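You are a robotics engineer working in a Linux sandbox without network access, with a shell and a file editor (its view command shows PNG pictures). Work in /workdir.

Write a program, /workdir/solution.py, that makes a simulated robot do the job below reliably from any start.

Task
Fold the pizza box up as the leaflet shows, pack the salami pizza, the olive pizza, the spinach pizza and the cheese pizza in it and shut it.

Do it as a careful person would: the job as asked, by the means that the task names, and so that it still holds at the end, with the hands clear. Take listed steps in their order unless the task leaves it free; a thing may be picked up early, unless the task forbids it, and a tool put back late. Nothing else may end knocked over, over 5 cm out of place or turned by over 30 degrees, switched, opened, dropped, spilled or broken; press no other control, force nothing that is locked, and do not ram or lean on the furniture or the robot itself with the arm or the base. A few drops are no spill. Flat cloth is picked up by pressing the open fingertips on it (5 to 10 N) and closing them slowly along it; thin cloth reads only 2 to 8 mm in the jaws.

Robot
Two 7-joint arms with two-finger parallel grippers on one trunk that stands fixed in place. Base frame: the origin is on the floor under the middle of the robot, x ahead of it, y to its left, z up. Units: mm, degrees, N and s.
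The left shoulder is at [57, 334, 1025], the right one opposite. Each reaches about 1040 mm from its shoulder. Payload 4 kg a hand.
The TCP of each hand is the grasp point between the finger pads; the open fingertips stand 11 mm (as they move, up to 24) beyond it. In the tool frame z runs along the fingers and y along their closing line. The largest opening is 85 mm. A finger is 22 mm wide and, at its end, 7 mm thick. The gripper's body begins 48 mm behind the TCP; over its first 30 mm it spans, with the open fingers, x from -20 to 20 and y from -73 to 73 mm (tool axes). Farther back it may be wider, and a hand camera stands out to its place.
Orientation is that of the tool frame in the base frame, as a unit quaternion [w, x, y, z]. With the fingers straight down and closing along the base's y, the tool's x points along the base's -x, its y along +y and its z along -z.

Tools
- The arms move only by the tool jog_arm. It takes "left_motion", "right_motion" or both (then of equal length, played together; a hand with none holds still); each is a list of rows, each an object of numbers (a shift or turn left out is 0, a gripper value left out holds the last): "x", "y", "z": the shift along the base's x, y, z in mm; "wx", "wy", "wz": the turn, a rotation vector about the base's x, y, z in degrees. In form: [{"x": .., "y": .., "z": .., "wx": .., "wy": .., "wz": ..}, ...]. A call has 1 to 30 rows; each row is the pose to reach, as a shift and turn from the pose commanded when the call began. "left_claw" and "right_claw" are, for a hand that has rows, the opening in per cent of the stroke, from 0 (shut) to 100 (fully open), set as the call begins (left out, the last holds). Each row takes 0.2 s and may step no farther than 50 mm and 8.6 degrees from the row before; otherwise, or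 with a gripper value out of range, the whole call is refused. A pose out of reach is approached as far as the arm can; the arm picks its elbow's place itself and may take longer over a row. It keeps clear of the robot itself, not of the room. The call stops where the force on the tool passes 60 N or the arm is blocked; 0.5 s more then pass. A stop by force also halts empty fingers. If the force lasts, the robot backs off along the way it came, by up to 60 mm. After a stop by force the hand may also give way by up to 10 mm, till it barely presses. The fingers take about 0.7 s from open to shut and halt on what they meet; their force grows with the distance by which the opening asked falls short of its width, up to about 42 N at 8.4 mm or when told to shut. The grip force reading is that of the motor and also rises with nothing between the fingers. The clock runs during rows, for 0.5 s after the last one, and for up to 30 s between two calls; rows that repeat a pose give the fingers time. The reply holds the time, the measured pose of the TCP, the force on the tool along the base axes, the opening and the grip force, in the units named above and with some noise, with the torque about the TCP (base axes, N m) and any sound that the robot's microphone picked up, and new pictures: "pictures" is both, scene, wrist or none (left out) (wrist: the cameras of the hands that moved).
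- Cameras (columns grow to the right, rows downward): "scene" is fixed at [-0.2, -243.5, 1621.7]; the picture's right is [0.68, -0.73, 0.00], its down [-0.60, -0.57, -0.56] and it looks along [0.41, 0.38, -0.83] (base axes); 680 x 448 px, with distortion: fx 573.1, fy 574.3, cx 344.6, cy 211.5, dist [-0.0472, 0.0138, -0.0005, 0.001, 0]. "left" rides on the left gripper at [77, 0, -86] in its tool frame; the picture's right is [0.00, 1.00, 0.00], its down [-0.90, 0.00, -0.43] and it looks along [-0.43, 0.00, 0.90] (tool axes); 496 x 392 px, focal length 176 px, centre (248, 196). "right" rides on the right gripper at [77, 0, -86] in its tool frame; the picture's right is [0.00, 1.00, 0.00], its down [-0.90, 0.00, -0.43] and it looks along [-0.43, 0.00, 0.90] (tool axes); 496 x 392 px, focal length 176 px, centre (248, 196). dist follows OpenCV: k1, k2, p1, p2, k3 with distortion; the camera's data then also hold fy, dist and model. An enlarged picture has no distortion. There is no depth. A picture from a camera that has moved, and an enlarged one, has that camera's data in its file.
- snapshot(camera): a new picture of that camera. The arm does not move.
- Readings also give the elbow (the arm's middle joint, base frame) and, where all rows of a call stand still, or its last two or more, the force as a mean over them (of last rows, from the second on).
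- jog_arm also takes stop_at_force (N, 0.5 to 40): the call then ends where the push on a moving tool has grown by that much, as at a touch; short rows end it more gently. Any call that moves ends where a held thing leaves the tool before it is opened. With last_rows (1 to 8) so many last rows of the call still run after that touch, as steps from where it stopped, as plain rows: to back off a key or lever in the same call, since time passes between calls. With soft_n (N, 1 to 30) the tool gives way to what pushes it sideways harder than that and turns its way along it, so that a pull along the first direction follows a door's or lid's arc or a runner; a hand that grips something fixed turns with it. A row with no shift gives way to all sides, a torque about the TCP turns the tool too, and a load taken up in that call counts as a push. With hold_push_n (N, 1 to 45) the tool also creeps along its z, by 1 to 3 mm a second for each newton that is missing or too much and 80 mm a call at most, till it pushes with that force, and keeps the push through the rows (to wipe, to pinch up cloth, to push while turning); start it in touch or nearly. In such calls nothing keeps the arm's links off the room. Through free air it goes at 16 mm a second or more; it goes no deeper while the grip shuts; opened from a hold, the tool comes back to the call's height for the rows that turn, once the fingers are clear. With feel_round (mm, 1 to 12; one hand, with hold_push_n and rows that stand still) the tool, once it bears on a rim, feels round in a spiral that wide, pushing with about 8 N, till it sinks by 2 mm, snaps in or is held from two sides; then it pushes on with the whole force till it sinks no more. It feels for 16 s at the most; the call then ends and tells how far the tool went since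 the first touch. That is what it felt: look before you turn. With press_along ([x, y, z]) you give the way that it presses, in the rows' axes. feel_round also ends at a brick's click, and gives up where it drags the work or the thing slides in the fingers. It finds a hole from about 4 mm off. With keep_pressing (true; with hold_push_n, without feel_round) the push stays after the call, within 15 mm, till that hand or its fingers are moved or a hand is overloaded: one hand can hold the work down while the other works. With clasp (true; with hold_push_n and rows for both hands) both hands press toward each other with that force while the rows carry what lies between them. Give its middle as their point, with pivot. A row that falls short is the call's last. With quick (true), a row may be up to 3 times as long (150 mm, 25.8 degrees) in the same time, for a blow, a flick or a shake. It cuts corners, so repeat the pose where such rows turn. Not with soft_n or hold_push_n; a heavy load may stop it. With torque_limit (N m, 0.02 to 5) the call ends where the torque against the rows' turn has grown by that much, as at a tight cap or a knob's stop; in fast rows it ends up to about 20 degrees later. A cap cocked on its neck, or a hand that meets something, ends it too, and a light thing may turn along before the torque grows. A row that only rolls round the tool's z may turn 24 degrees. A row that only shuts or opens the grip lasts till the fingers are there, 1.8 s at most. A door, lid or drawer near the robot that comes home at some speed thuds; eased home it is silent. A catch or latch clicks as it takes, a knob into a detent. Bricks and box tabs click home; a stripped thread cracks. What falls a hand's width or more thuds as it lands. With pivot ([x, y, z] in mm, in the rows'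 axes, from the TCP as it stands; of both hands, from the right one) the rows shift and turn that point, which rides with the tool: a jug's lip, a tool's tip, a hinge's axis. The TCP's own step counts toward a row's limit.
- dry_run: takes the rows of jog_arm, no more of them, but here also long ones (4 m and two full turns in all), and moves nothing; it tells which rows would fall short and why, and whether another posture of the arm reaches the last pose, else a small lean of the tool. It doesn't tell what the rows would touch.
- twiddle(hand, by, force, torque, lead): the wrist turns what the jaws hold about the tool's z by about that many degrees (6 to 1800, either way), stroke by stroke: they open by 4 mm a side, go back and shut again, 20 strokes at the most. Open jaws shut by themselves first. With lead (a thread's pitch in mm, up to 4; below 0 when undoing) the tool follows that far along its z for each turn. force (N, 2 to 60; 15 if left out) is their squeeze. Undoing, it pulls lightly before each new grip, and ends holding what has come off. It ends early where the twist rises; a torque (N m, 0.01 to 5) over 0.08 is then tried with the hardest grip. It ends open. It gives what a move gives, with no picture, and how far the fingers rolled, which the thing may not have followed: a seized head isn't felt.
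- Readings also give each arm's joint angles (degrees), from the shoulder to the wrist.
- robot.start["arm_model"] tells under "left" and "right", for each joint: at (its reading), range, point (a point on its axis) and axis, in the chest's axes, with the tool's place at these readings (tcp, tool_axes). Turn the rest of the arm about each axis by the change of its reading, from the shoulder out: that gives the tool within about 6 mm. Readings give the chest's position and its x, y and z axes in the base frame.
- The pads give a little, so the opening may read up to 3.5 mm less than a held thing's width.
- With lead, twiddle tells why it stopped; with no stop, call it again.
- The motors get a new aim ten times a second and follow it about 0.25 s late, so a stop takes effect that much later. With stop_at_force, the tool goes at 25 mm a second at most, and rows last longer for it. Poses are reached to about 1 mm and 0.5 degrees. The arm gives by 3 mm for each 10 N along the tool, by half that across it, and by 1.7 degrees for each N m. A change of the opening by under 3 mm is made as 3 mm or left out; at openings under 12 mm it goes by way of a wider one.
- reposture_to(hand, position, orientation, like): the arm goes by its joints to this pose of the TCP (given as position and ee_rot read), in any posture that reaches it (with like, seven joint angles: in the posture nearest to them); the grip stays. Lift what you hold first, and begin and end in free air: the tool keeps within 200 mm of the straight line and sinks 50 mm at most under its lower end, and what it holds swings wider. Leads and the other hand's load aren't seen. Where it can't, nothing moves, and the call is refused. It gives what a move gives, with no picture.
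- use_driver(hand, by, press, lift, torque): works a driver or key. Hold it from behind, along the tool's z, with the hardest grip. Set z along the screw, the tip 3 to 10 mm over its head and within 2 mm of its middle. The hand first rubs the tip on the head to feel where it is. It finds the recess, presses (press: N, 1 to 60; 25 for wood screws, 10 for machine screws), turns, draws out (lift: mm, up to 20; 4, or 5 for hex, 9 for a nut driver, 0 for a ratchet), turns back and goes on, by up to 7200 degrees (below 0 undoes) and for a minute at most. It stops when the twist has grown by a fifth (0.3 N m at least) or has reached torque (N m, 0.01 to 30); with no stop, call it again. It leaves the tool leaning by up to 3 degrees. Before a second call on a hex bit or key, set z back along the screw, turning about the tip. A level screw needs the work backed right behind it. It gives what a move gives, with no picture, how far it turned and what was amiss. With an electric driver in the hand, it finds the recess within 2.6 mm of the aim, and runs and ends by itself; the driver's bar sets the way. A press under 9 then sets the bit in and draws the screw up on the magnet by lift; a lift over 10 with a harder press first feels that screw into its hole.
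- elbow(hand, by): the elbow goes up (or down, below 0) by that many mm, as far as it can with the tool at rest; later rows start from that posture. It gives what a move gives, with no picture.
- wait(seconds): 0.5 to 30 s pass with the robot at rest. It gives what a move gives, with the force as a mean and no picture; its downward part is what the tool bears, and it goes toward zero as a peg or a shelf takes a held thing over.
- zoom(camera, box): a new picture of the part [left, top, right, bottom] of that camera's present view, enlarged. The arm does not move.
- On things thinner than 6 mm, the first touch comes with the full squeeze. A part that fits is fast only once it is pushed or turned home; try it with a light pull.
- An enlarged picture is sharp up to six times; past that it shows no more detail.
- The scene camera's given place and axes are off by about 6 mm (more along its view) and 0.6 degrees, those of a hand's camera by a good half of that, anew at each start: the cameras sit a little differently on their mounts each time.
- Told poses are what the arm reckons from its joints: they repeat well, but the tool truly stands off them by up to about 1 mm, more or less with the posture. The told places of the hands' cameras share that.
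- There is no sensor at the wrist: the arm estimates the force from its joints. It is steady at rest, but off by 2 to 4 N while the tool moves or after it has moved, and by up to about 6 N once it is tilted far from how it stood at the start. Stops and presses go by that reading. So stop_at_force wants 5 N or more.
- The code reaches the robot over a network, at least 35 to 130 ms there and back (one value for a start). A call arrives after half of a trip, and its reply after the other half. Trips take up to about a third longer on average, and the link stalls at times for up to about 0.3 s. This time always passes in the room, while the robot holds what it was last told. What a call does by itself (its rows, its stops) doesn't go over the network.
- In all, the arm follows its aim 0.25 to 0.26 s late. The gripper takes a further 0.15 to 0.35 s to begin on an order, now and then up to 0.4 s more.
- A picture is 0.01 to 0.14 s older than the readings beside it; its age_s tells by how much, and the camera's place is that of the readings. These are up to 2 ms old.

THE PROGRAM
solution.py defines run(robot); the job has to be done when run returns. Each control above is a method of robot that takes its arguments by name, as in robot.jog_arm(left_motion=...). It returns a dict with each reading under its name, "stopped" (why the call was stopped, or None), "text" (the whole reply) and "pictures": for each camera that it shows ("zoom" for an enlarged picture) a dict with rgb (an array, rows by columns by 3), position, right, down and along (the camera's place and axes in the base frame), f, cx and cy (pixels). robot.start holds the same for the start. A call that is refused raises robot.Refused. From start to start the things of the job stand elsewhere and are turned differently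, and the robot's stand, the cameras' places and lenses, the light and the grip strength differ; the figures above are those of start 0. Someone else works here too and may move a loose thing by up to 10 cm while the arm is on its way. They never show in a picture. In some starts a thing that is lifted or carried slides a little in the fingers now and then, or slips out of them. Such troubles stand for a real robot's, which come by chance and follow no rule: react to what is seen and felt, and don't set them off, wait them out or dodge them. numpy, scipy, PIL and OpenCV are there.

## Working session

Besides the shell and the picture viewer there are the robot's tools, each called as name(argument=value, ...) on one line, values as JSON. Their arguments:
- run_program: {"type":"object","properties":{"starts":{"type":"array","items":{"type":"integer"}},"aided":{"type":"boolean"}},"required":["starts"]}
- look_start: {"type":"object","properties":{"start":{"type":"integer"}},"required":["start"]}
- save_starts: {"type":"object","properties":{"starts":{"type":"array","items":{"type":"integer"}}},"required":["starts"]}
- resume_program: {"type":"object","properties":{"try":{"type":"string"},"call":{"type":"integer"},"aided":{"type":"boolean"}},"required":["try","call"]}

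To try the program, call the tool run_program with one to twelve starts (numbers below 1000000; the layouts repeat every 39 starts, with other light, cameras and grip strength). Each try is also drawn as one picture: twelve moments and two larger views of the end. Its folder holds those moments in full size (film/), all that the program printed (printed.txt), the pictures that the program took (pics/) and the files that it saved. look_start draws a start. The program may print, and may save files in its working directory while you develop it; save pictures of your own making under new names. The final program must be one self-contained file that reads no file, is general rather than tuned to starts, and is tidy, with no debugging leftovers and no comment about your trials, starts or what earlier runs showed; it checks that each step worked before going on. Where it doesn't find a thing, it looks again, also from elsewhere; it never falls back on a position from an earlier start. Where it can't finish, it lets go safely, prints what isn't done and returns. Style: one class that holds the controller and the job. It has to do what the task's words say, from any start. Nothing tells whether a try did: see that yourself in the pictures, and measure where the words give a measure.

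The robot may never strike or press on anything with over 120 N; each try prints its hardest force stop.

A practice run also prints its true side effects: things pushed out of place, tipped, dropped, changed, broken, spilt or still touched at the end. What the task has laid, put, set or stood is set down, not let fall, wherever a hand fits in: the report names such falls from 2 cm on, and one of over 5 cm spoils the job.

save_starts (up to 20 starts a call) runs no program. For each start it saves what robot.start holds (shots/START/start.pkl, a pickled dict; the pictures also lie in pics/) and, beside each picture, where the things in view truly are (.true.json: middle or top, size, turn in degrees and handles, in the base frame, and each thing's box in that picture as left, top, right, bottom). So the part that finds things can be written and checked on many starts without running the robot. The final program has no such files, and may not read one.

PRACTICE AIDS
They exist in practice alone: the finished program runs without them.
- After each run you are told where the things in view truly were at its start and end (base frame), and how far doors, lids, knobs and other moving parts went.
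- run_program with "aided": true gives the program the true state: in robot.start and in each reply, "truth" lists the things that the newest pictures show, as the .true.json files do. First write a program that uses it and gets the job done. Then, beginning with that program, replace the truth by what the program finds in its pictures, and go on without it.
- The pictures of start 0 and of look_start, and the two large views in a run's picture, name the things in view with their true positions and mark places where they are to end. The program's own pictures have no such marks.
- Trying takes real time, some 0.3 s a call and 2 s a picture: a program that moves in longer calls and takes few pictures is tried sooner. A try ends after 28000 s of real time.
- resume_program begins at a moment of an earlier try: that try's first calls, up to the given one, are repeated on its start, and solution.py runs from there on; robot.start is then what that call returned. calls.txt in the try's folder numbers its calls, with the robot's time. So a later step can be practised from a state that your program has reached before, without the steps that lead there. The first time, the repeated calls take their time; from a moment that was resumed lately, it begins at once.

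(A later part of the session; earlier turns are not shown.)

```bash
cd /workdir && wc -l src/*.py solution.py && ls dev tmp runs | head -150
```

```text
    69 src/a_head.py
   190 src/b_motion.py
    12 src/build.py
   185 src/c_vision.py
   134 src/d_survey.py
    84 src/e_track.py
   211 src/f_fold.py
   240 src/g_pizza.py
   129 src/h_job.py
    87 src/z_dev.py
  1334 solution.py
  2675 total
dev:
all.py
core.py
e1.py
e2.py
last.sh
lg.sh
ops.py
s1.py
s2.py
s3.py
sheet.py
sum.py

runs:
003_start2
004_start2
005_start2
006_start0
007_start18
008_start18
009_start18
010_start18
011_start18
012_start18
013_start18
014_start18
015_start18
016_start18
017_start18
018_start18
019_start18
020_start18
021_start18
022_start18
023_start18
024_start18
025_start18
026_start18
027_start18
028_start18
029_start18
030_start18
031_start18
032_start18
033_start18
034_start18
035_start18
036_start18
037_start27
037_start35
037_start36
037_start7
038_start30
038_start35
038_start7
038_start9
039_start30
039_start35
039_start7
039_start9
040_start30
040_start35
040_start7
040_start9
041_start30
041_start35
041_start7
041_start9

tmp:
a.png
b.png
geo.py
hand.py
lay.py
lay2.py
lay3.py
leaf.py
m0.png
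m1.png
m2.png
mock.py
mont.py
off.py
pdata.py
sheet.png
stitch.py
t1.py
t2.py
t3.py
t4.py
t5.py
t6.py
t7.py
top.py
v1.py
```

```bash
cd /workdir && cat src/a_head.py src/b_motion.py
```

```text
"""Folds a pizza box blank, packs four pizzas in it and shuts it.

Box frame: the origin is on the table under the middle of the base panel, v runs toward
the lid, u across the blank (away from the robot) and w up. Units: mm, degrees, N, s.

A stance is [x, y, z, yaw, lean x, lean y]: the place of the shut fingertips, the turn of
the hand about its fingers and the way that the fingers lean from straight down.
"""
import contextlib
import re
from functools import partial

import cv2
import numpy as np
from scipy.spatial.transform import Rotation

HANDS = ("left", "right")
DOWN = Rotation.from_quat([0, 1, 0, 0])
TIP = 24.0  # from the TCP to the end of the shut fingers
WRIST = 334.0  # from the end of the shut fingers to the wrist
CARD = 3.0
WORK_YAW = {"left": 270, "right": -90}  # fingers close along u, cameras on the lid's side
WORK_LEAN = {"left": -1, "right": 1}  # each hand leans in along v from its own side
OTHER = {"left": "right", "right": "left"}
POSTURES = {"left": ((350, 280, 1000, 25, 0, 0), [-40, 20, -55, 108, 17, 72, 135]),
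            "right": ((350, -130, 1000, -10, 0, 0), [-5, 20, -55, 100, 17, 72, 120])}
DRAG_SPOTS = {"left": (0, 250), "right": (0, 0)}

PIZZAS = ("salami", "olive", "spinach", "cheese")
PIZZA = np.array([71.0, 51.0])
CHEESE = np.array([62.0, 44.5])
CHEESE_HEIGHT = 16.0
BOARD = 10.0
CARRY = 68.0  # the fingertips' height at which a held pizza clears the walls
SLOTS = ((36, 42), (-36, 42), (36, -36), (-36, -36))

# The blank. Name: (parent, a point on the crease, way from the crease, convex outline).
SIDE = [(91.5, -93.2), (139.6, -93.2), (139.6, 93.2), (91.5, 93.2)]
FRONT_EAR = [(94.6, -93.2), (137.6, -93.2), (137.6, -132), (128, -152), (94.6, -152)]
BACK_EAR = [(94.6, 93.2), (137.6, 93.2), (137.6, 128), (128, 148), (94.6, 148)]
WING = [(87.4, 151), (97, 155), (108, 165), (118, 178), (127.2, 195), (127.2, 306), (87.4, 321)]
MIRROR = np.array([-1, 1])
PANELS = {
    "base": (None, (0, 0), (0, 1), [(-91.5, -96.6), (91.5, -96.6), (91.5, 96.6), (-91.5, 96.6)]),
    "near side": ("base", (-91.5, 0), (-1, 0), MIRROR * SIDE),
    "far side": ("base", (91.5, 0), (1, 0), SIDE),
    "near front ear": ("near side", (0, -93.2), (0, -1), MIRROR * FRONT_EAR),
    "far front ear": ("far side", (0, -93.2), (0, -1), FRONT_EAR),
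    "near back ear": ("near side", (0, 93.2), (0, 1), MIRROR * BACK_EAR),
    "far back ear": ("far side", (0, 93.2), (0, 1), BACK_EAR),
    "front wall": ("base", (0, -96.6), (0, -1), [(-93, -96.6), (93, -96.6), (93, -144.7), (-93, -144.7)]),
    "wall top": ("front wall", (0, -144.7), (0, -1), [(-88, -144.7), (88, -144.7), (88, -151.3), (-88, -151.3)]),
    "inner wall": ("wall top", (0, -151.3), (0, -1), [(-88, -151.3), (88, -151.3), (85.5, -197), (-85.5, -197)]),
    "near tab": ("inner wall", (0, -197), (0, -1), [(-67, -197), (-33, -197), (-34, -200), (-66, -200)]),
    "far tab": ("inner wall", (0, -197), (0, -1), [(67, -197), (33, -197), (34, -200), (66, -200)]),
    "back wall": ("base", (0, 96.6), (0, 1), [(-91.5, 96.6), (91.5, 96.6), (91.5, 144.7), (-91.5, 144.7)]),
    "lid": ("back wall", (0, 144.7), (0, 1), [(-87.4, 144.7), (87.4, 144.7), (87.4, 328), (-87.4, 328)]),
    "near wing": ("lid", (-87.4, 0), (-1, 0), MIRROR * WING),
    "far wing": ("lid", (87.4, 0), (1, 0), WING),
    "flap": ("lid", (0, 328), (0, 1), [(-82, 328), (82, 328), (71, 368), (-71, 368)]),
}

# Places in the estimate: the box's pose, its fold angles and the hand cameras' mounting errors.
X, Y, Z, YAW = range(4)
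FOLD = {name: 4 + i for i, name in enumerate(PANELS)}
MOUNT = {hand: slice(4 + len(PANELS) + 6 * i, 10 + len(PANELS) + 6 * i) for i, hand in enumerate(HANDS)}


class PizzaBoxJob:
    # ---------------------------------------------------------------- the arms

    def __init__(self, robot):
        self.robot = robot
        self.reply = robot.start
        self.rims = self.trace_rims()
        self.estimate = np.zeros(MOUNT["right"].stop)
        self.place = None  # where the box is to lie
        self.board = None  # the x of the first work place and the y of the board's edge
        self.pizzas = {}
        self.holder = None  # the hand that pins the card
        self.load = None  # how the right hand holds a pizza
        self.clicks = 0
        self.aim = {hand: np.zeros(6) for hand in HANDS}
        for hand in HANDS:
            self.aim[hand] = self.stance(hand)

    @staticmethod
    def direction(angle):
        return np.array([np.cos(np.radians(angle)), np.sin(np.radians(angle))])

    @staticmethod
    def orientation(stance):
        lean = Rotation.from_rotvec([stance[5], -stance[4], 0], degrees=True)
        return lean * Rotation.from_euler("z", stance[3], degrees=True) * DOWN

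    @staticmethod
    def shortening(opening):
        """How far the fingertips stand back from where they are when shut."""
        return np.interp(opening, [0, 20, 42, 65, 85], [0, 0.3, 2.4, 6.8, 13])

    def tcp(self, stance):
        return stance[:3] - self.orientation(stance).apply([0, 0, TIP])

    def stance(self, hand):
        """The measured stance of a hand."""
        turn = Rotation.from_quat(np.roll(self.reply[hand + "_ee_rot"], -1))
        fingers = turn.apply([0, 0, 1])
        level = np.hypot(*fingers[:2])
        lean = fingers[:2] / max(level, 1e-9) * np.degrees(np.arctan2(level, -fingers[2]))
        yaw = (self.orientation([0, 0, 0, 0, *lean]).inv() * turn).as_rotvec(degrees=True)[2] * -1
        yaw += 360 * round((self.aim[hand][3] - yaw) / 360)
        return np.r_[self.reply[hand + "_position"] + fingers * TIP, yaw, lean]

    def arm_spheres(self):
        """Spheres (middle, radius) that cover both hands and forearms."""
        for hand in HANDS:
            stance, half = self.stance(hand), self.reply[hand + "_opening"] / 2
            end = self.shortening(2 * half)
            parts = [((0, side * (half + out), -end - back), radius) for side in (-1, 1)
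                     for out, back, radius in ((4, 6, 15), (5, 20, 16), (7, 34, 18), (14, 50, 22))]
            parts += [((0, side * (half / 2 + 28), -75), 26) for side in (-1, 1)]
            parts += [((0, 0, -back), radius) for back, radius in
                      ((92, 32), (130, 48), (170, 58), (215, 55), (260, 55), (300, 55), (WRIST, 62))]
            parts += [((84, 0, -128), 30), ((60, 0, -184), 55)]
            turn = self.orientation(stance)
            for place, radius in parts:
                yield stance[:3] + turn.apply(place), radius
            for middle in np.linspace(stance[:3] - turn.apply([0, 0, WRIST]), self.reply[hand + "_elbow"], 7):
                yield middle, 62

    def turn(self):
        """The matrix that turns box directions into base directions."""
        return Rotation.from_euler("z", self.estimate[YAW], degrees=True).as_matrix()

    def at(self, u, v, w, yaw, lean=(0, 0)):
        """The stance for a place, a yaw and a lean in the box frame."""
        turn = self.turn()
        return np.r_[self.estimate[:3] + turn @ (u, v, w), yaw + self.estimate[YAW], turn[:2, :2] @ lean]

    def in_box(self, point):
        return (point[:3] - self.estimate[:3]) @ self.turn()

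    def force(self, hand):
        return self.reply[hand + "_wrist_force"] @ self.turn()

    def by_corner(self, stance, opening, offset=0.0, toward=(1, 0)):
        """The stance that puts a finger's lowest corner, offset along the closing line, on that place."""
        turn = self.orientation(stance)
        side = np.sign(turn.apply([0, 1, 0]) @ self.turn() @ (*toward, 0))
        lowest = -11 * np.clip(20 * turn.apply([1, 0, 0])[2], -1, 1)
        return stance - np.r_[turn.apply([lowest, side * offset, -self.shortening(opening)]), 0, 0, 0]

    def reaches(self, hand, stance):
        """Whether the wrist is neither too near to the shoulder in that stance, nor too far from it."""
        shoulder = np.add(self.reply["chest position"], (57, -334 * WORK_LEAN[hand], 0))
        return 258 < np.linalg.norm(stance[:3] - self.orientation(stance).apply([0, 0, WRIST]) - shoulder) < 720

    def least_lean(self, hand, lean, *places):
        """The least lean, from a given one on, with which a hand reaches places in the box frame."""
        while lean < 32 and not all(self.reaches(hand, self.at(*place, 0, (0, lean * WORK_LEAN[hand])))
                                    for place in places):
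            lean += 2
        return lean

    def rows(self, start, way, step):
        """Splits a way (stations by hands by stance) into rows that the arms accept."""
        found = []
        for end in way:
            change = end - start
            far = max(np.linalg.norm(change[:, :3], axis=1).max(),
                      *(np.linalg.norm(self.tcp(b) - self.tcp(a)) for a, b in zip(start, end)))
            count = int(max(far / step, np.linalg.norm(change[:, 3:], axis=1).max() / 7.5) - 1e-6) + 1
            found += list(np.linspace(start, end, count + 1)[1:])
            start = end
        return np.array(found)

    def move_both(self, ways, openings=None, step=40, **options):
        """Takes the hands through their stances together. Tells whether a touch ended it."""
        hands = list(ways)
        count = max(map(len, ways.values()))
        way = np.array([[ways[hand][min(i, len(ways[hand]) - 1)] for hand in hands] for i in range(count)], float)
        claws = {hand + "_claw": min(opening / 0.85, 100) for hand, opening in (openings or {}).items()}
        while len(way):
            start = np.array([self.aim[hand] for hand in hands])
            way = self.rows(start, way, step)
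            sent = way[:min(30, np.sum(np.cumprod(np.abs(way - start)[:, :, 3].max(1) < 160)))]
            motions = {}
            for i, hand in enumerate(hands):
                origin, back = self.tcp(start[i]), self.orientation(start[i]).inv()
                motions[hand + "_motion"] = [
                    dict(zip(("x", "y", "z", "wx", "wy", "wz"),
                             np.r_[self.tcp(row) - origin,
                                   (self.orientation(row) * back).as_rotvec(degrees=True)].tolist()))
                    for row in sent[:, i]]
            self.reply = self.robot.jog_arm(**motions, **claws, **options)
            self.listen()
            stop = self.reply["stopped"]
            short = "out of reach" in self.reply["text"]
            row = re.search(r"stopped in row (\d+)", self.reply["text"])
            done = min(int(row.group(1)), len(sent)) if stop and row else len(sent)
            for i, hand in enumerate(hands):
                self.aim[hand] = sent[done - 1, i]
                if stop or short or "hold_push_n" in options:
                    self.aim[hand] = self.stance(hand)
            if short:
                raise RuntimeError("a stance was out of reach")
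            if stop and "as much as was asked" in stop:
                return True
            if stop and "left the tool" not in stop:
                raise RuntimeError("a move was stopped: " + stop)
            if stop and self.load:
                self.load["kept"] = False
            way = way[done:] if not stop or done < len(way) else way[-1:]
        return False

    def move(self, hand, *way, opening=None, **options):
        return self.move_both({hand: way}, None if opening is None else {hand: opening}, **options)

    def shift(self, hand, *offsets, **options):
        """Moves a hand by offsets in the box frame, all from where it is now."""
        turn = self.turn()
        return self.move(hand, *[self.aim[hand] + np.r_[turn @ offset, 0, 0, 0] for offset in offsets], **options)

    def press(self, hand, force, way=(0, 0, -1), rows=6, **options):
        """Lets a hand creep along a box direction till it pushes with that force."""
        self.move(hand, *[self.aim[hand]] * rows, hold_push_n=force,
                  press_along=(self.turn() @ way).tolist(), **options)

    def wait(self, seconds):
        self.reply = self.robot.wait(seconds=seconds)
        self.listen()

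    def listen(self):
        self.clicks += sum(line.count("click") for line in self.reply["text"].splitlines() if "heard" in line)

    def take_postures(self):
        """Brings both arms into the posture with the elbow up and outward, which has the turns to spare."""
        for hand in HANDS:
            x, y, _, *angles = self.aim[hand]
            with contextlib.suppress(RuntimeError):
                self.move(hand, (min(x, 420), y, 1060, *angles), opening=85)
        for hand, (stance, joints) in POSTURES.items():
            self.reply = self.robot.reposture_to(
                hand=hand, position=self.tcp(np.array(stance, float)).tolist(), like=joints,
                orientation=np.roll(self.orientation(stance).as_quat(), 1).tolist())
            self.aim[hand] = np.array(stance, float)
        self.settle(*HANDS)

    def settle(self, *hands):
        """Waits till the hands rest in free air, and aims on from where they are."""
        self.wait(0.5)
        for hand in hands:
            self.aim[hand] = self.stance(hand)

    def look(self, *hands):
        """Views from hands that stand in free air."""
        self.settle(*hands)
        return [self.make_view(hand, self.robot.snapshot(camera=hand)["pictures"][hand]) for hand in hands]
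```

```bash
cd /workdir && cat src/c_vision.py src/d_survey.py src/e_track.py
```

```text
    # ---------------------------------------------------------------- seeing the box

    def make_view(self, hand, picture):
        """A picture with its camera and with each pixel judged as card, table or neither."""
        rgb = picture["rgb"].astype(np.float32) + 1
        rows, columns = np.indices(rgb.shape[:2])
        axes = np.array([picture[key] for key in ("right", "down", "along")], float)
        centre = np.array([picture["cx"], picture["cy"]]) - 0.5
        rays = np.dstack([columns - centre[0], rows - centre[1], np.full(rows.shape, picture["f"])]) @ axes
        rays = (rays / np.linalg.norm(rays, axis=2, keepdims=True)).astype(np.float32)
        free = np.ones(rows.shape, bool)
        for middle, radius in self.arm_spheres():
            way = (middle - picture["position"]).astype(np.float32)
            if way @ way > radius ** 2:
                free &= rays @ way < np.sqrt(way @ way - radius ** 2)
        smooth = cv2.GaussianBlur(rgb, (0, 0), 0.8)
        blue = smooth[..., 2]
        pale = blue >= np.percentile(blue[free], 88)
        white = np.median(smooth[pale & free], axis=0)
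        shade = smooth / white
        tint = 1 - shade[..., 2] / shade[..., 0]
        card = free & (tint > 0.24) & (tint < 0.7) & (shade[..., 0] > 0.25)
        table = free & (tint < 0.2) & (tint > -0.15) & (shade[..., 0] > 0.4)
        return {"hand": hand, "position": np.array(picture["position"], float), "axes": axes,
                "f": picture["f"], "centre": centre, "colour": rgb / white, "free": free,
                "brown": rgb[..., 0] / white[0] - rgb[..., 2] / white[2],
                "kind": card.astype(np.float32) - table}

    @staticmethod
    def project(view, points, estimate):
        """Pixels and depths of points in the base frame."""
        mount = estimate[MOUNT[view["hand"]]]
        seen = (points - view["position"]) @ view["axes"].T - mount[:3]
        seen = seen + np.cross(np.radians(mount[3:]), seen)
        depth = seen[..., 2]
        return seen[..., :2] / np.maximum(depth, 1)[..., None] * view["f"] + view["centre"], depth

    @staticmethod
    def sample(image, pixels):
        """The image at a two-dimensional array of pixels; zero outside of it."""
        return cv2.remap(image, pixels.astype(np.float32), None, cv2.INTER_LINEAR)

    @staticmethod
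    def placements(estimate):
        """For each panel the matrix that takes its place in the flat blank to the base frame."""
        cos, sin = np.cos(np.radians(estimate)), np.sin(np.radians(estimate))
        placed = {None: np.array([[cos[YAW], -sin[YAW], 0, estimate[X]], [sin[YAW], cos[YAW], 0, estimate[Y]],
                                  [0, 0, 1, estimate[Z]], [0, 0, 0, 1]])}
        for name, (parent, crease, (du, dv), _) in PANELS.items():
            spin = np.array([[0, 0, -du], [0, 0, -dv], [du, dv, 0]])
            fold = np.eye(4)
            fold[:3, :3] += sin[FOLD[name]] * spin + (1 - cos[FOLD[name]]) * spin @ spin
            fold[:3, 3] = (np.eye(3) - fold[:3, :3]) @ (*crease, CARD / 2)
            placed[name] = placed[parent] @ fold
        return np.array([placed[name] for name in PANELS])[:, :3]

    @staticmethod
    def trace_rims():
        """Points along both faces' edges of all panels: panel numbers, places and directions."""
        found = []
        for number, (*_, outline) in enumerate(PANELS.values()):
            for start, end in zip(np.array(outline, float), np.roll(outline, -1, axis=0)):
                length = np.linalg.norm(end - start)
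                for share in np.linspace(0, 1, int(length / 4) + 2)[:-1]:
                    for w in (0, CARD):
                        found.append([number, *(start + share * (end - start)), w, 1,
                                      *(end - start) / length, 0, 0, share > 0])
        found = np.array(found)
        return {"panel": found[:, 0].astype(int), "place": found[:, 1:5], "along": found[:, 5:9],
                "straight": found[:, 9] > 0}

    def rim_points(self, estimate, chosen=slice(None), step=0.0):
        """The chosen rim points in the base frame, moved by step along their edges."""
        places = self.rims["place"][chosen] + step * self.rims["along"][chosen]
        return np.einsum("nij,nj->ni", self.placements(estimate)[self.rims["panel"][chosen]], places)

    def draw(self, view, estimate, scale=1):
        """The silhouette that the box would have in a view."""
        pixels, depth = self.project(view, self.rim_points(estimate), estimate)
        mask = np.zeros(np.multiply(view["kind"].shape, scale), np.uint8)
        fine = np.round(((pixels + 0.5) * scale - 0.5) * 16).astype(np.int32)
        for number in range(len(PANELS)):
            corners = fine[(self.rims["panel"] == number) & (depth > 25)]
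            if len(corners) > 2:
                cv2.fillConvexPoly(mask, cv2.convexHull(corners), 1, shift=4)
        return mask

    def contour(self, view, estimate):
        """The rim points on that silhouette: their numbers, pixels and outward normals."""
        pixels, depth = self.project(view, self.rim_points(estimate), estimate)
        along = self.project(view, self.rim_points(estimate, step=0.5), estimate)[0] - pixels
        normals = along[:, ::-1] * MIRROR / (np.linalg.norm(along, axis=1, keepdims=True) + 1e-9)
        ahead = pixels[:, None] + normals[:, None] * np.array([-5, -3, -0.6, 0.6, 3, 5])[:, None]
        covered = self.sample(self.draw(view, estimate, 4), (ahead + 0.5) * 4 - 0.5) > 0
        forward = covered[:, 1:3].all(1) & ~covered[:, 3:].any(1)
        backward = covered[:, 3:5].all(1) & ~covered[:, :3].any(1)
        inside = ((pixels > 6) & (pixels < np.array(view["kind"].shape[::-1]) - 7)).all(1)
        chosen = np.flatnonzero((forward | backward) & inside & (depth > 40) & self.rims["straight"])
        if len(chosen):
            chosen = chosen[self.sample(view["free"].astype(np.uint8), ahead[chosen]).all(1)]
        return chosen, pixels[chosen], normals[chosen] * np.where(forward[chosen], 1, -1)[:, None]

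    def find_edges(self, view, estimate, reach):
        """Where card turns into table within reach pixels of the silhouette."""
        chosen, pixels, normals = self.contour(view, estimate)
        if len(chosen) == 0:
            return chosen, pixels, normals, 0
        offsets = np.arange(-reach - 2.5, reach + 2.6, 0.5)
        line = pixels[:, None] + normals[:, None] * offsets[:, None]
        sideways = (normals[:, ::-1] * MIRROR)[:, None]
        brown = sum(self.sample(view["brown"], line + k * sideways) for k in (-1, 0, 1))
        kind = self.sample(view["kind"], line)
        drop = brown[:, 3:-7] - brown[:, 7:-3]
        clean = (kind[:, :-10] > 0.5) & (kind[:, 10:] < -0.5)
        best = np.argmax(np.where(clean, drop, 0), axis=1)
        rows = np.arange(len(best))
        found = clean[rows, best] & (best > 0) & (best < drop.shape[1] - 1)
        before, peak, after = (drop[rows, np.clip(best + k, 0, drop.shape[1] - 1)] for k in (-1, 0, 1))
        found &= (peak >= before) & (peak >= after) & (peak > 0.1)
        shift = offsets[best + 5] + 0.25 * (after - before) / np.maximum(2 * peak - before - after, 1e-6)
        edges = pixels + normals * shift[:, None]
        return chosen[found], edges[found], normals[found], len(chosen)

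    def fit(self, views, estimate, spread, reaches=(9, 5, 3, 3)):
        """Fits the entries that have a spread to the edges in the views.

        Gives the new estimate, its standard errors and the share of the silhouette that was met.
        """
        free = np.flatnonzero(spread)
        prior, estimate = estimate, estimate.copy()
        for reach in reaches:
            edges = [self.find_edges(view, estimate, reach) for view in views]

            def misses(trial):
                return np.concatenate([
                    ((self.project(view, self.rim_points(trial, chosen), trial)[0] - pixels) * normals).sum(1)
                    for view, (chosen, pixels, normals, _) in zip(views, edges)])

            miss = misses(estimate)
            slopes = np.array([(misses(estimate + 0.01 * unit) - miss) * 100
                               for unit in np.eye(len(estimate))[free]]).T
            change = np.zeros(len(free))
            for scale in np.geomspace(reach, max(reach / 6, 0.5), 5):
                weighted = slopes.T / (1 + ((miss + slopes @ change) / scale) ** 2) ** 2
                information = weighted @ slopes + np.diag(spread[free] ** -2)
                change = -np.linalg.solve(information, weighted @ miss + (estimate - prior)[free] / spread[free] ** 2)
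            estimate[free] += change
        errors = np.zeros(len(estimate))
        errors[free] = np.sqrt(np.diag(np.linalg.inv(information)))
        met = np.sum(np.abs(misses(estimate)) < 1.2)
        return estimate, errors, met / max(sum(edge[3] for edge in edges), 60)

    def search(self, views, estimate, span, turn):
        """The likeliest poses of the box within span and turn of the estimate, from its colour."""
        steps = np.arange(-span, span + 1, 10.0)
        shifts = np.stack(np.meshgrid(steps, steps, [0.0]), -1).reshape(-1, 3)
        middle = estimate[:3]
        poses, scores = [], []
        for yaw in np.arange(-turn, turn + 1, 3.0):
            turned = estimate.copy()
            turned[YAW] += yaw
            score = 0
            for view in views:
                points, signs = self.probes(view, turned)
                pixels = self.project(view, shifts[:, None] + points, estimate)[0]
                score = score + self.sample(view["kind"], pixels) @ signs
            for best in np.argsort(-score)[:1]:
                poses.append(np.r_[middle + shifts[best], turned[YAW:]])
                scores.append(score[best])
        return [poses[i] for i in np.argsort(scores)[::-1][:3]]

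    def probes(self, view, estimate):
        """Points that should show card (sign 1) or table (sign -1) along the box's outline."""
        points = self.rim_points(estimate)[::6]
        along = self.rim_points(estimate, step=1.0)[::6] - points
        across = np.cross(along, points - view["position"])
        flat = np.abs(across[:, 2]) < 0.9 * np.linalg.norm(across, axis=1)
        across[:, 2] *= ~flat
        across /= np.linalg.norm(across, axis=1, keepdims=True) + 1e-9
        near = points[:, None] + across[:, None] * np.array([-16, -7, 7, 16])[:, None]
        wide = dict(view, f=view["f"] / 4, centre=view["centre"])
        covered = self.sample(self.draw(wide, estimate, 2), (self.project(wide, near, estimate)[0] + 0.5) * 2 - 0.5) > 0
        outer = (covered[:, :2].all(1) & ~covered[:, 2:].any(1)) | (covered[:, 2:].all(1) & ~covered[:, :2].any(1))
        return near[outer].reshape(-1, 3), np.where(covered[outer], 1.0, -1.0).ravel()

    # ---------------------------------------------------------------- finding and placing the blank

    def spread(self, pose=(20, 20, 0, 6), mounts=False):
        """How far each entry of the estimate is expected to be off; zero holds it fixed."""
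        spread = np.zeros(len(self.estimate))
        spread[:4] = pose
        for hand in HANDS if mounts else ():
            spread[MOUNT[hand]] = 4, 4, 4, 0.4, 0.4, 0.4
        return spread

    def find_blank(self):
        """Looks for the blank from above, from one place after another."""
        for offset in ((0, 0, 0), (70, -120, 80), (20, 120, 80)):
            self.move_both({hand: [np.add(stance, (*offset, 0, 0, 0))] for hand, (stance, _) in POSTURES.items()},
                           {hand: 85 for hand in HANDS})
            views = self.look(*HANDS)
            for level in (740, 700, 780):
                self.estimate[:4] = 440, 180, level, 0
                guesses = self.search(views, self.estimate, 220, 42)
                estimate, _, share = max((self.fit(views, guess, self.spread((30, 30, 30, 10), mounts=True))
                                          for guess in guesses), key=lambda result: result[2])
                if share > 0.6:
                    self.estimate = estimate
                    return views
        raise RuntimeError("the blank was not found")

    def calibrate(self, views, table=None):
        """Fits both cameras' mounting errors and the blank's pose to views from several sides."""
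        prior = self.estimate.copy()
        prior[MOUNT["left"].start:] = 0
        if table is not None:
            prior[Z] = table
        spread = self.spread((30, 30, 30 if table is None else 0.1, 10), mounts=True)
        self.estimate = self.fit(views, prior, spread, (14, 9, 5, 3, 3))[0]
        still = self.spread((1e-3, 1e-3, 0, 1e-3))
        return all(self.fit([view], self.estimate, still, (3,))[2] > 0.6 for view in views)

    def survey(self):
        """Finds the blank, calibrates the cameras on it and feels the table's height."""
        for _ in range(4):
            above = self.find_blank()
            self.move_both({"left": [self.at(-60, 230, 190, 160)], "right": [self.at(-30, -120, 150, 0)]})
            views = above + self.look(*HANDS)
            self.hover()
            views += self.look(*HANDS)
            if not self.calibrate(views):
                continue
            table = self.touch_down()
            if self.calibrate(views, table):
                return above
            self.lift_off()
        raise RuntimeError("the blank did not keep still for the cameras")

    def resting(self, hand, spot, w=CARD, lean=30):
        """The stance in which a hand bears on the card at a spot, leaning in from its own side."""
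        return self.by_corner(self.at(*spot, w, WORK_YAW[hand], (0, lean * WORK_LEAN[hand])), 20)

    def hover(self):
        self.move_both({hand: [self.resting(hand, spot, 130)] for hand, spot in DRAG_SPOTS.items()},
                       {hand: 20 for hand in HANDS})

    def touch_down(self):
        """Sets both hands on the card, ready to slide it. Gives the table's height as felt."""
        self.move_both({hand: [self.resting(hand, spot, 60)] for hand, spot in DRAG_SPOTS.items()})
        for hand, spot in DRAG_SPOTS.items():
            if not self.move(hand, self.resting(hand, spot, -15), step=5, stop_at_force=8):
                raise RuntimeError("no card was felt under the %s hand" % hand)
        self.move_both({hand: [self.aim[hand]] * 4 for hand in HANDS}, hold_push_n=22, press_along=[0, 0, -1])
        return self.estimate[Z] + 0.3 + np.mean([self.stance(hand)[2] - self.resting(hand, spot)[2]
                                                 for hand, spot in DRAG_SPOTS.items()])

    def lift_off(self):
        self.move_both({hand: [self.aim[hand] + (0, 0, rise, 0, 0, 0) for rise in (25, 25, 130)] for hand in HANDS})

    def free_table(self, views, xs, ys):
        """For a grid on the table: in how many views a cell is seen, and in how many it is bare."""
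        grid = np.stack(np.meshgrid(xs, ys, [self.estimate[Z]], indexing="ij"), -1)[:, :, 0]
        seen = bare = 0
        for view in views:
            pixels = self.project(view, grid, self.estimate)[0]
            box = cv2.dilate(self.draw(view, self.estimate), np.ones((7, 7), np.uint8)) > 0
            clear = self.sample((view["free"] & ~box).astype(np.float32), pixels) > 0.99
            seen, bare = seen + clear, bare + (clear & (self.sample(view["kind"], pixels) < -0.5))
        return seen, bare

    def choose_place(self, views):
        """Where the blank is to be folded: square to the table's near edge and clear of the board."""
        x, y = self.estimate[:2]
        xs = np.arange(x - 330, x, 2.0)
        seen, bare = self.free_table(views, xs, np.arange(y - 250, y + 300, 4.0))
        table = bare.sum(1) > 0.5 * np.maximum(seen.sum(1), 10)
        if not table.any():
            raise RuntimeError("the table's edge was not found")
        x = xs[table].min() + 158
        ys = np.arange(y - 400, y - 120, 2.0)
        seen, bare = self.free_table(views, np.arange(x - 110, x + 110, 3.0), ys)
        taken = ((seen > 0) & (bare == 0)).sum(0) > 5
        self.board = x, ys[taken].max() if taken.any() else y - 285
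        self.place = x, self.board[Y] + 285

    def misplaced(self, distance, angle):
        return np.hypot(*(self.estimate[:2] - self.place)) > distance or abs(self.estimate[YAW]) > angle

    def place_box(self, touching=False):
        """Slides the box till it lies at its place, square to the robot."""
        for attempt in range(5):
            if attempt or not touching:
                self.hover()
                self.locate("left")
                self.touch_down()
            self.slide(*self.place)
            self.locate("left")
            if not self.misplaced(9 + 2 * attempt, 2 + attempt / 2):
                return
        raise RuntimeError("the box would not slide into place")

    def slide(self, x, y):
        """Drags the box with both hands. They aim past the goal, since arms and pads give."""
        start = self.estimate[:4].copy()
        change = np.array([x, y, start[Z], 0]) - start
        change[:2] *= 1.04 + 6 / max(np.hypot(*change[:2]), 6)
        change[YAW] *= 1.25 + 3 / max(abs(change[YAW]), 1)
        held = {hand: (self.in_box(self.aim[hand]), self.aim[hand][3] - start[YAW],
                       self.aim[hand][4:] @ self.turn()[:2, :2]) for hand in HANDS}
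        ways = {hand: [] for hand in HANDS}
        for share in np.linspace(0, 1, 9)[1:]:
            self.estimate[:4] = start + change * share
            if change[Y] > 0:
                self.estimate[Y] = start[Y] + change[Y] * min(2 * share, 1)
            for hand, (place, yaw, lean) in held.items():
                ways[hand].append(self.at(*place, yaw, lean))
        self.move_both({hand: way + way[-1:] for hand, way in ways.items()}, step=10)
        self.estimate[[X, Y, YAW]] = x, y, 0
        self.lift_off()
    # ---------------------------------------------------------------- following the box

    def angle(self, name):
        return self.estimate[FOLD[name]]

    def expect(self, angles):
        """Notes the angles at which panels should now stand."""
        for name, angle in angles.items():
            self.estimate[FOLD[name]] = angle

    def likeliest_angle(self, views, estimate, name):
        """The angle of a panel at which the box's silhouette covers the most card and the least table."""
        trial, expected = estimate.copy(), estimate[FOLD[name]]
        angles, scores = np.r_[expected, np.arange(0, 121, 4)], []
        for angle in angles:
            trial[FOLD[name]] = angle
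            scores.append(sum(np.sum(view["kind"] * self.draw(view, trial)) for view in views))
        return angles[np.argmax(scores - 2 * np.abs(angles - expected))]

    def track(self, views, estimate, worked):
        """Fits the box near an estimate. Gives the fit and its worth: zero if it is not well fixed."""
        spread = self.spread()
        for name in PANELS:
            spread[FOLD[name]] = 12 if name in worked else 4 if estimate[FOLD[name]] > 5 else 0
        fitted = self.fit(views, estimate, spread)[0]
        estimate = np.r_[fitted[:4], estimate[4:]]
        for name in worked:
            estimate[FOLD[name]] = self.likeliest_angle(views, estimate, name)
            spread[FOLD[name]] = 4
        fitted, errors, share = self.fit(views, estimate, spread, (5, 3, 3))
        kept = [X, Y, YAW] + [FOLD[name] for name in worked]
        estimate[kept] = fitted[kept]
        return estimate, share * (max(errors[X], errors[Y], 2 * errors[YAW]) < 1.2)

    def locate(self, hand, *worked, also=None):
        """Finds the box anew, and the angles of the worked panels, from where a hand is and maybe a second stance."""
        views = []
        if also is not None:
            views = self.look(hand)
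            self.move(hand, also)
        start = self.aim[hand].copy()
        for offset in ((0, 0, 0), (0, 0, 70), (-40, -70 * WORK_LEAN[hand], 110)):
            if any(offset):
                self.move(hand, start + (*offset, 0, 0, 0))
            views = views[-1:] + self.look(hand)
            best = self.track(views, self.estimate, worked)
            if best[1] < 0.65:
                guesses = self.search(views, self.estimate, 120, 30)
                best = max([best] + [self.track(views, guess, worked) for guess in guesses], key=lambda fit: fit[1])
            if best[1] >= 0.5:
                self.estimate = best[0]
                return
        raise RuntimeError("the box was lost from sight")

    def holds(self, hand, spot):
        return self.holder == hand and np.hypot(*(self.in_box(self.stance(hand))[:2] - spot)) < 28

    def hold(self, hand, spot, other, against=(0, 0), force=42, lean=30):
        """Has one hand pin the card at a spot and takes the other to a place, yaw and lean in the box frame."""
        if self.holds(hand, spot):
            self.move(OTHER[hand], self.at(*other))
            return
        self.let_go()
        for _ in range(4):
            self.move_both({hand: [self.resting(hand, spot, 110, lean)], OTHER[hand]: [self.at(*other)]}, {hand: 20})
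            self.locate(hand)
            if self.angle("back wall") < 5 and self.misplaced(38, 9):
                self.place_box()
                continue
            self.move(hand, self.resting(hand, spot, 110, lean), self.resting(hand, spot, 60, lean))
            self.move(hand, self.resting(hand, spot, -8, lean), step=5, stop_at_force=8)
            if abs(self.stance(hand)[2] - self.resting(hand, spot, CARD, lean)[2]) < 4:
                self.press(hand, force, (*np.multiply(against, 0.35), -1), keep_pressing=True)
                self.holder = hand
                return
            self.shift(hand, (0, 0, 90))
        raise RuntimeError("the card could not be held down")

    def let_go(self):
        if self.holder:
            hand, self.holder = self.holder, None
            self.shift(hand, (0, 0, 32), (0, 0, 32), (0, 0, 115))
            self.settle(hand)
```

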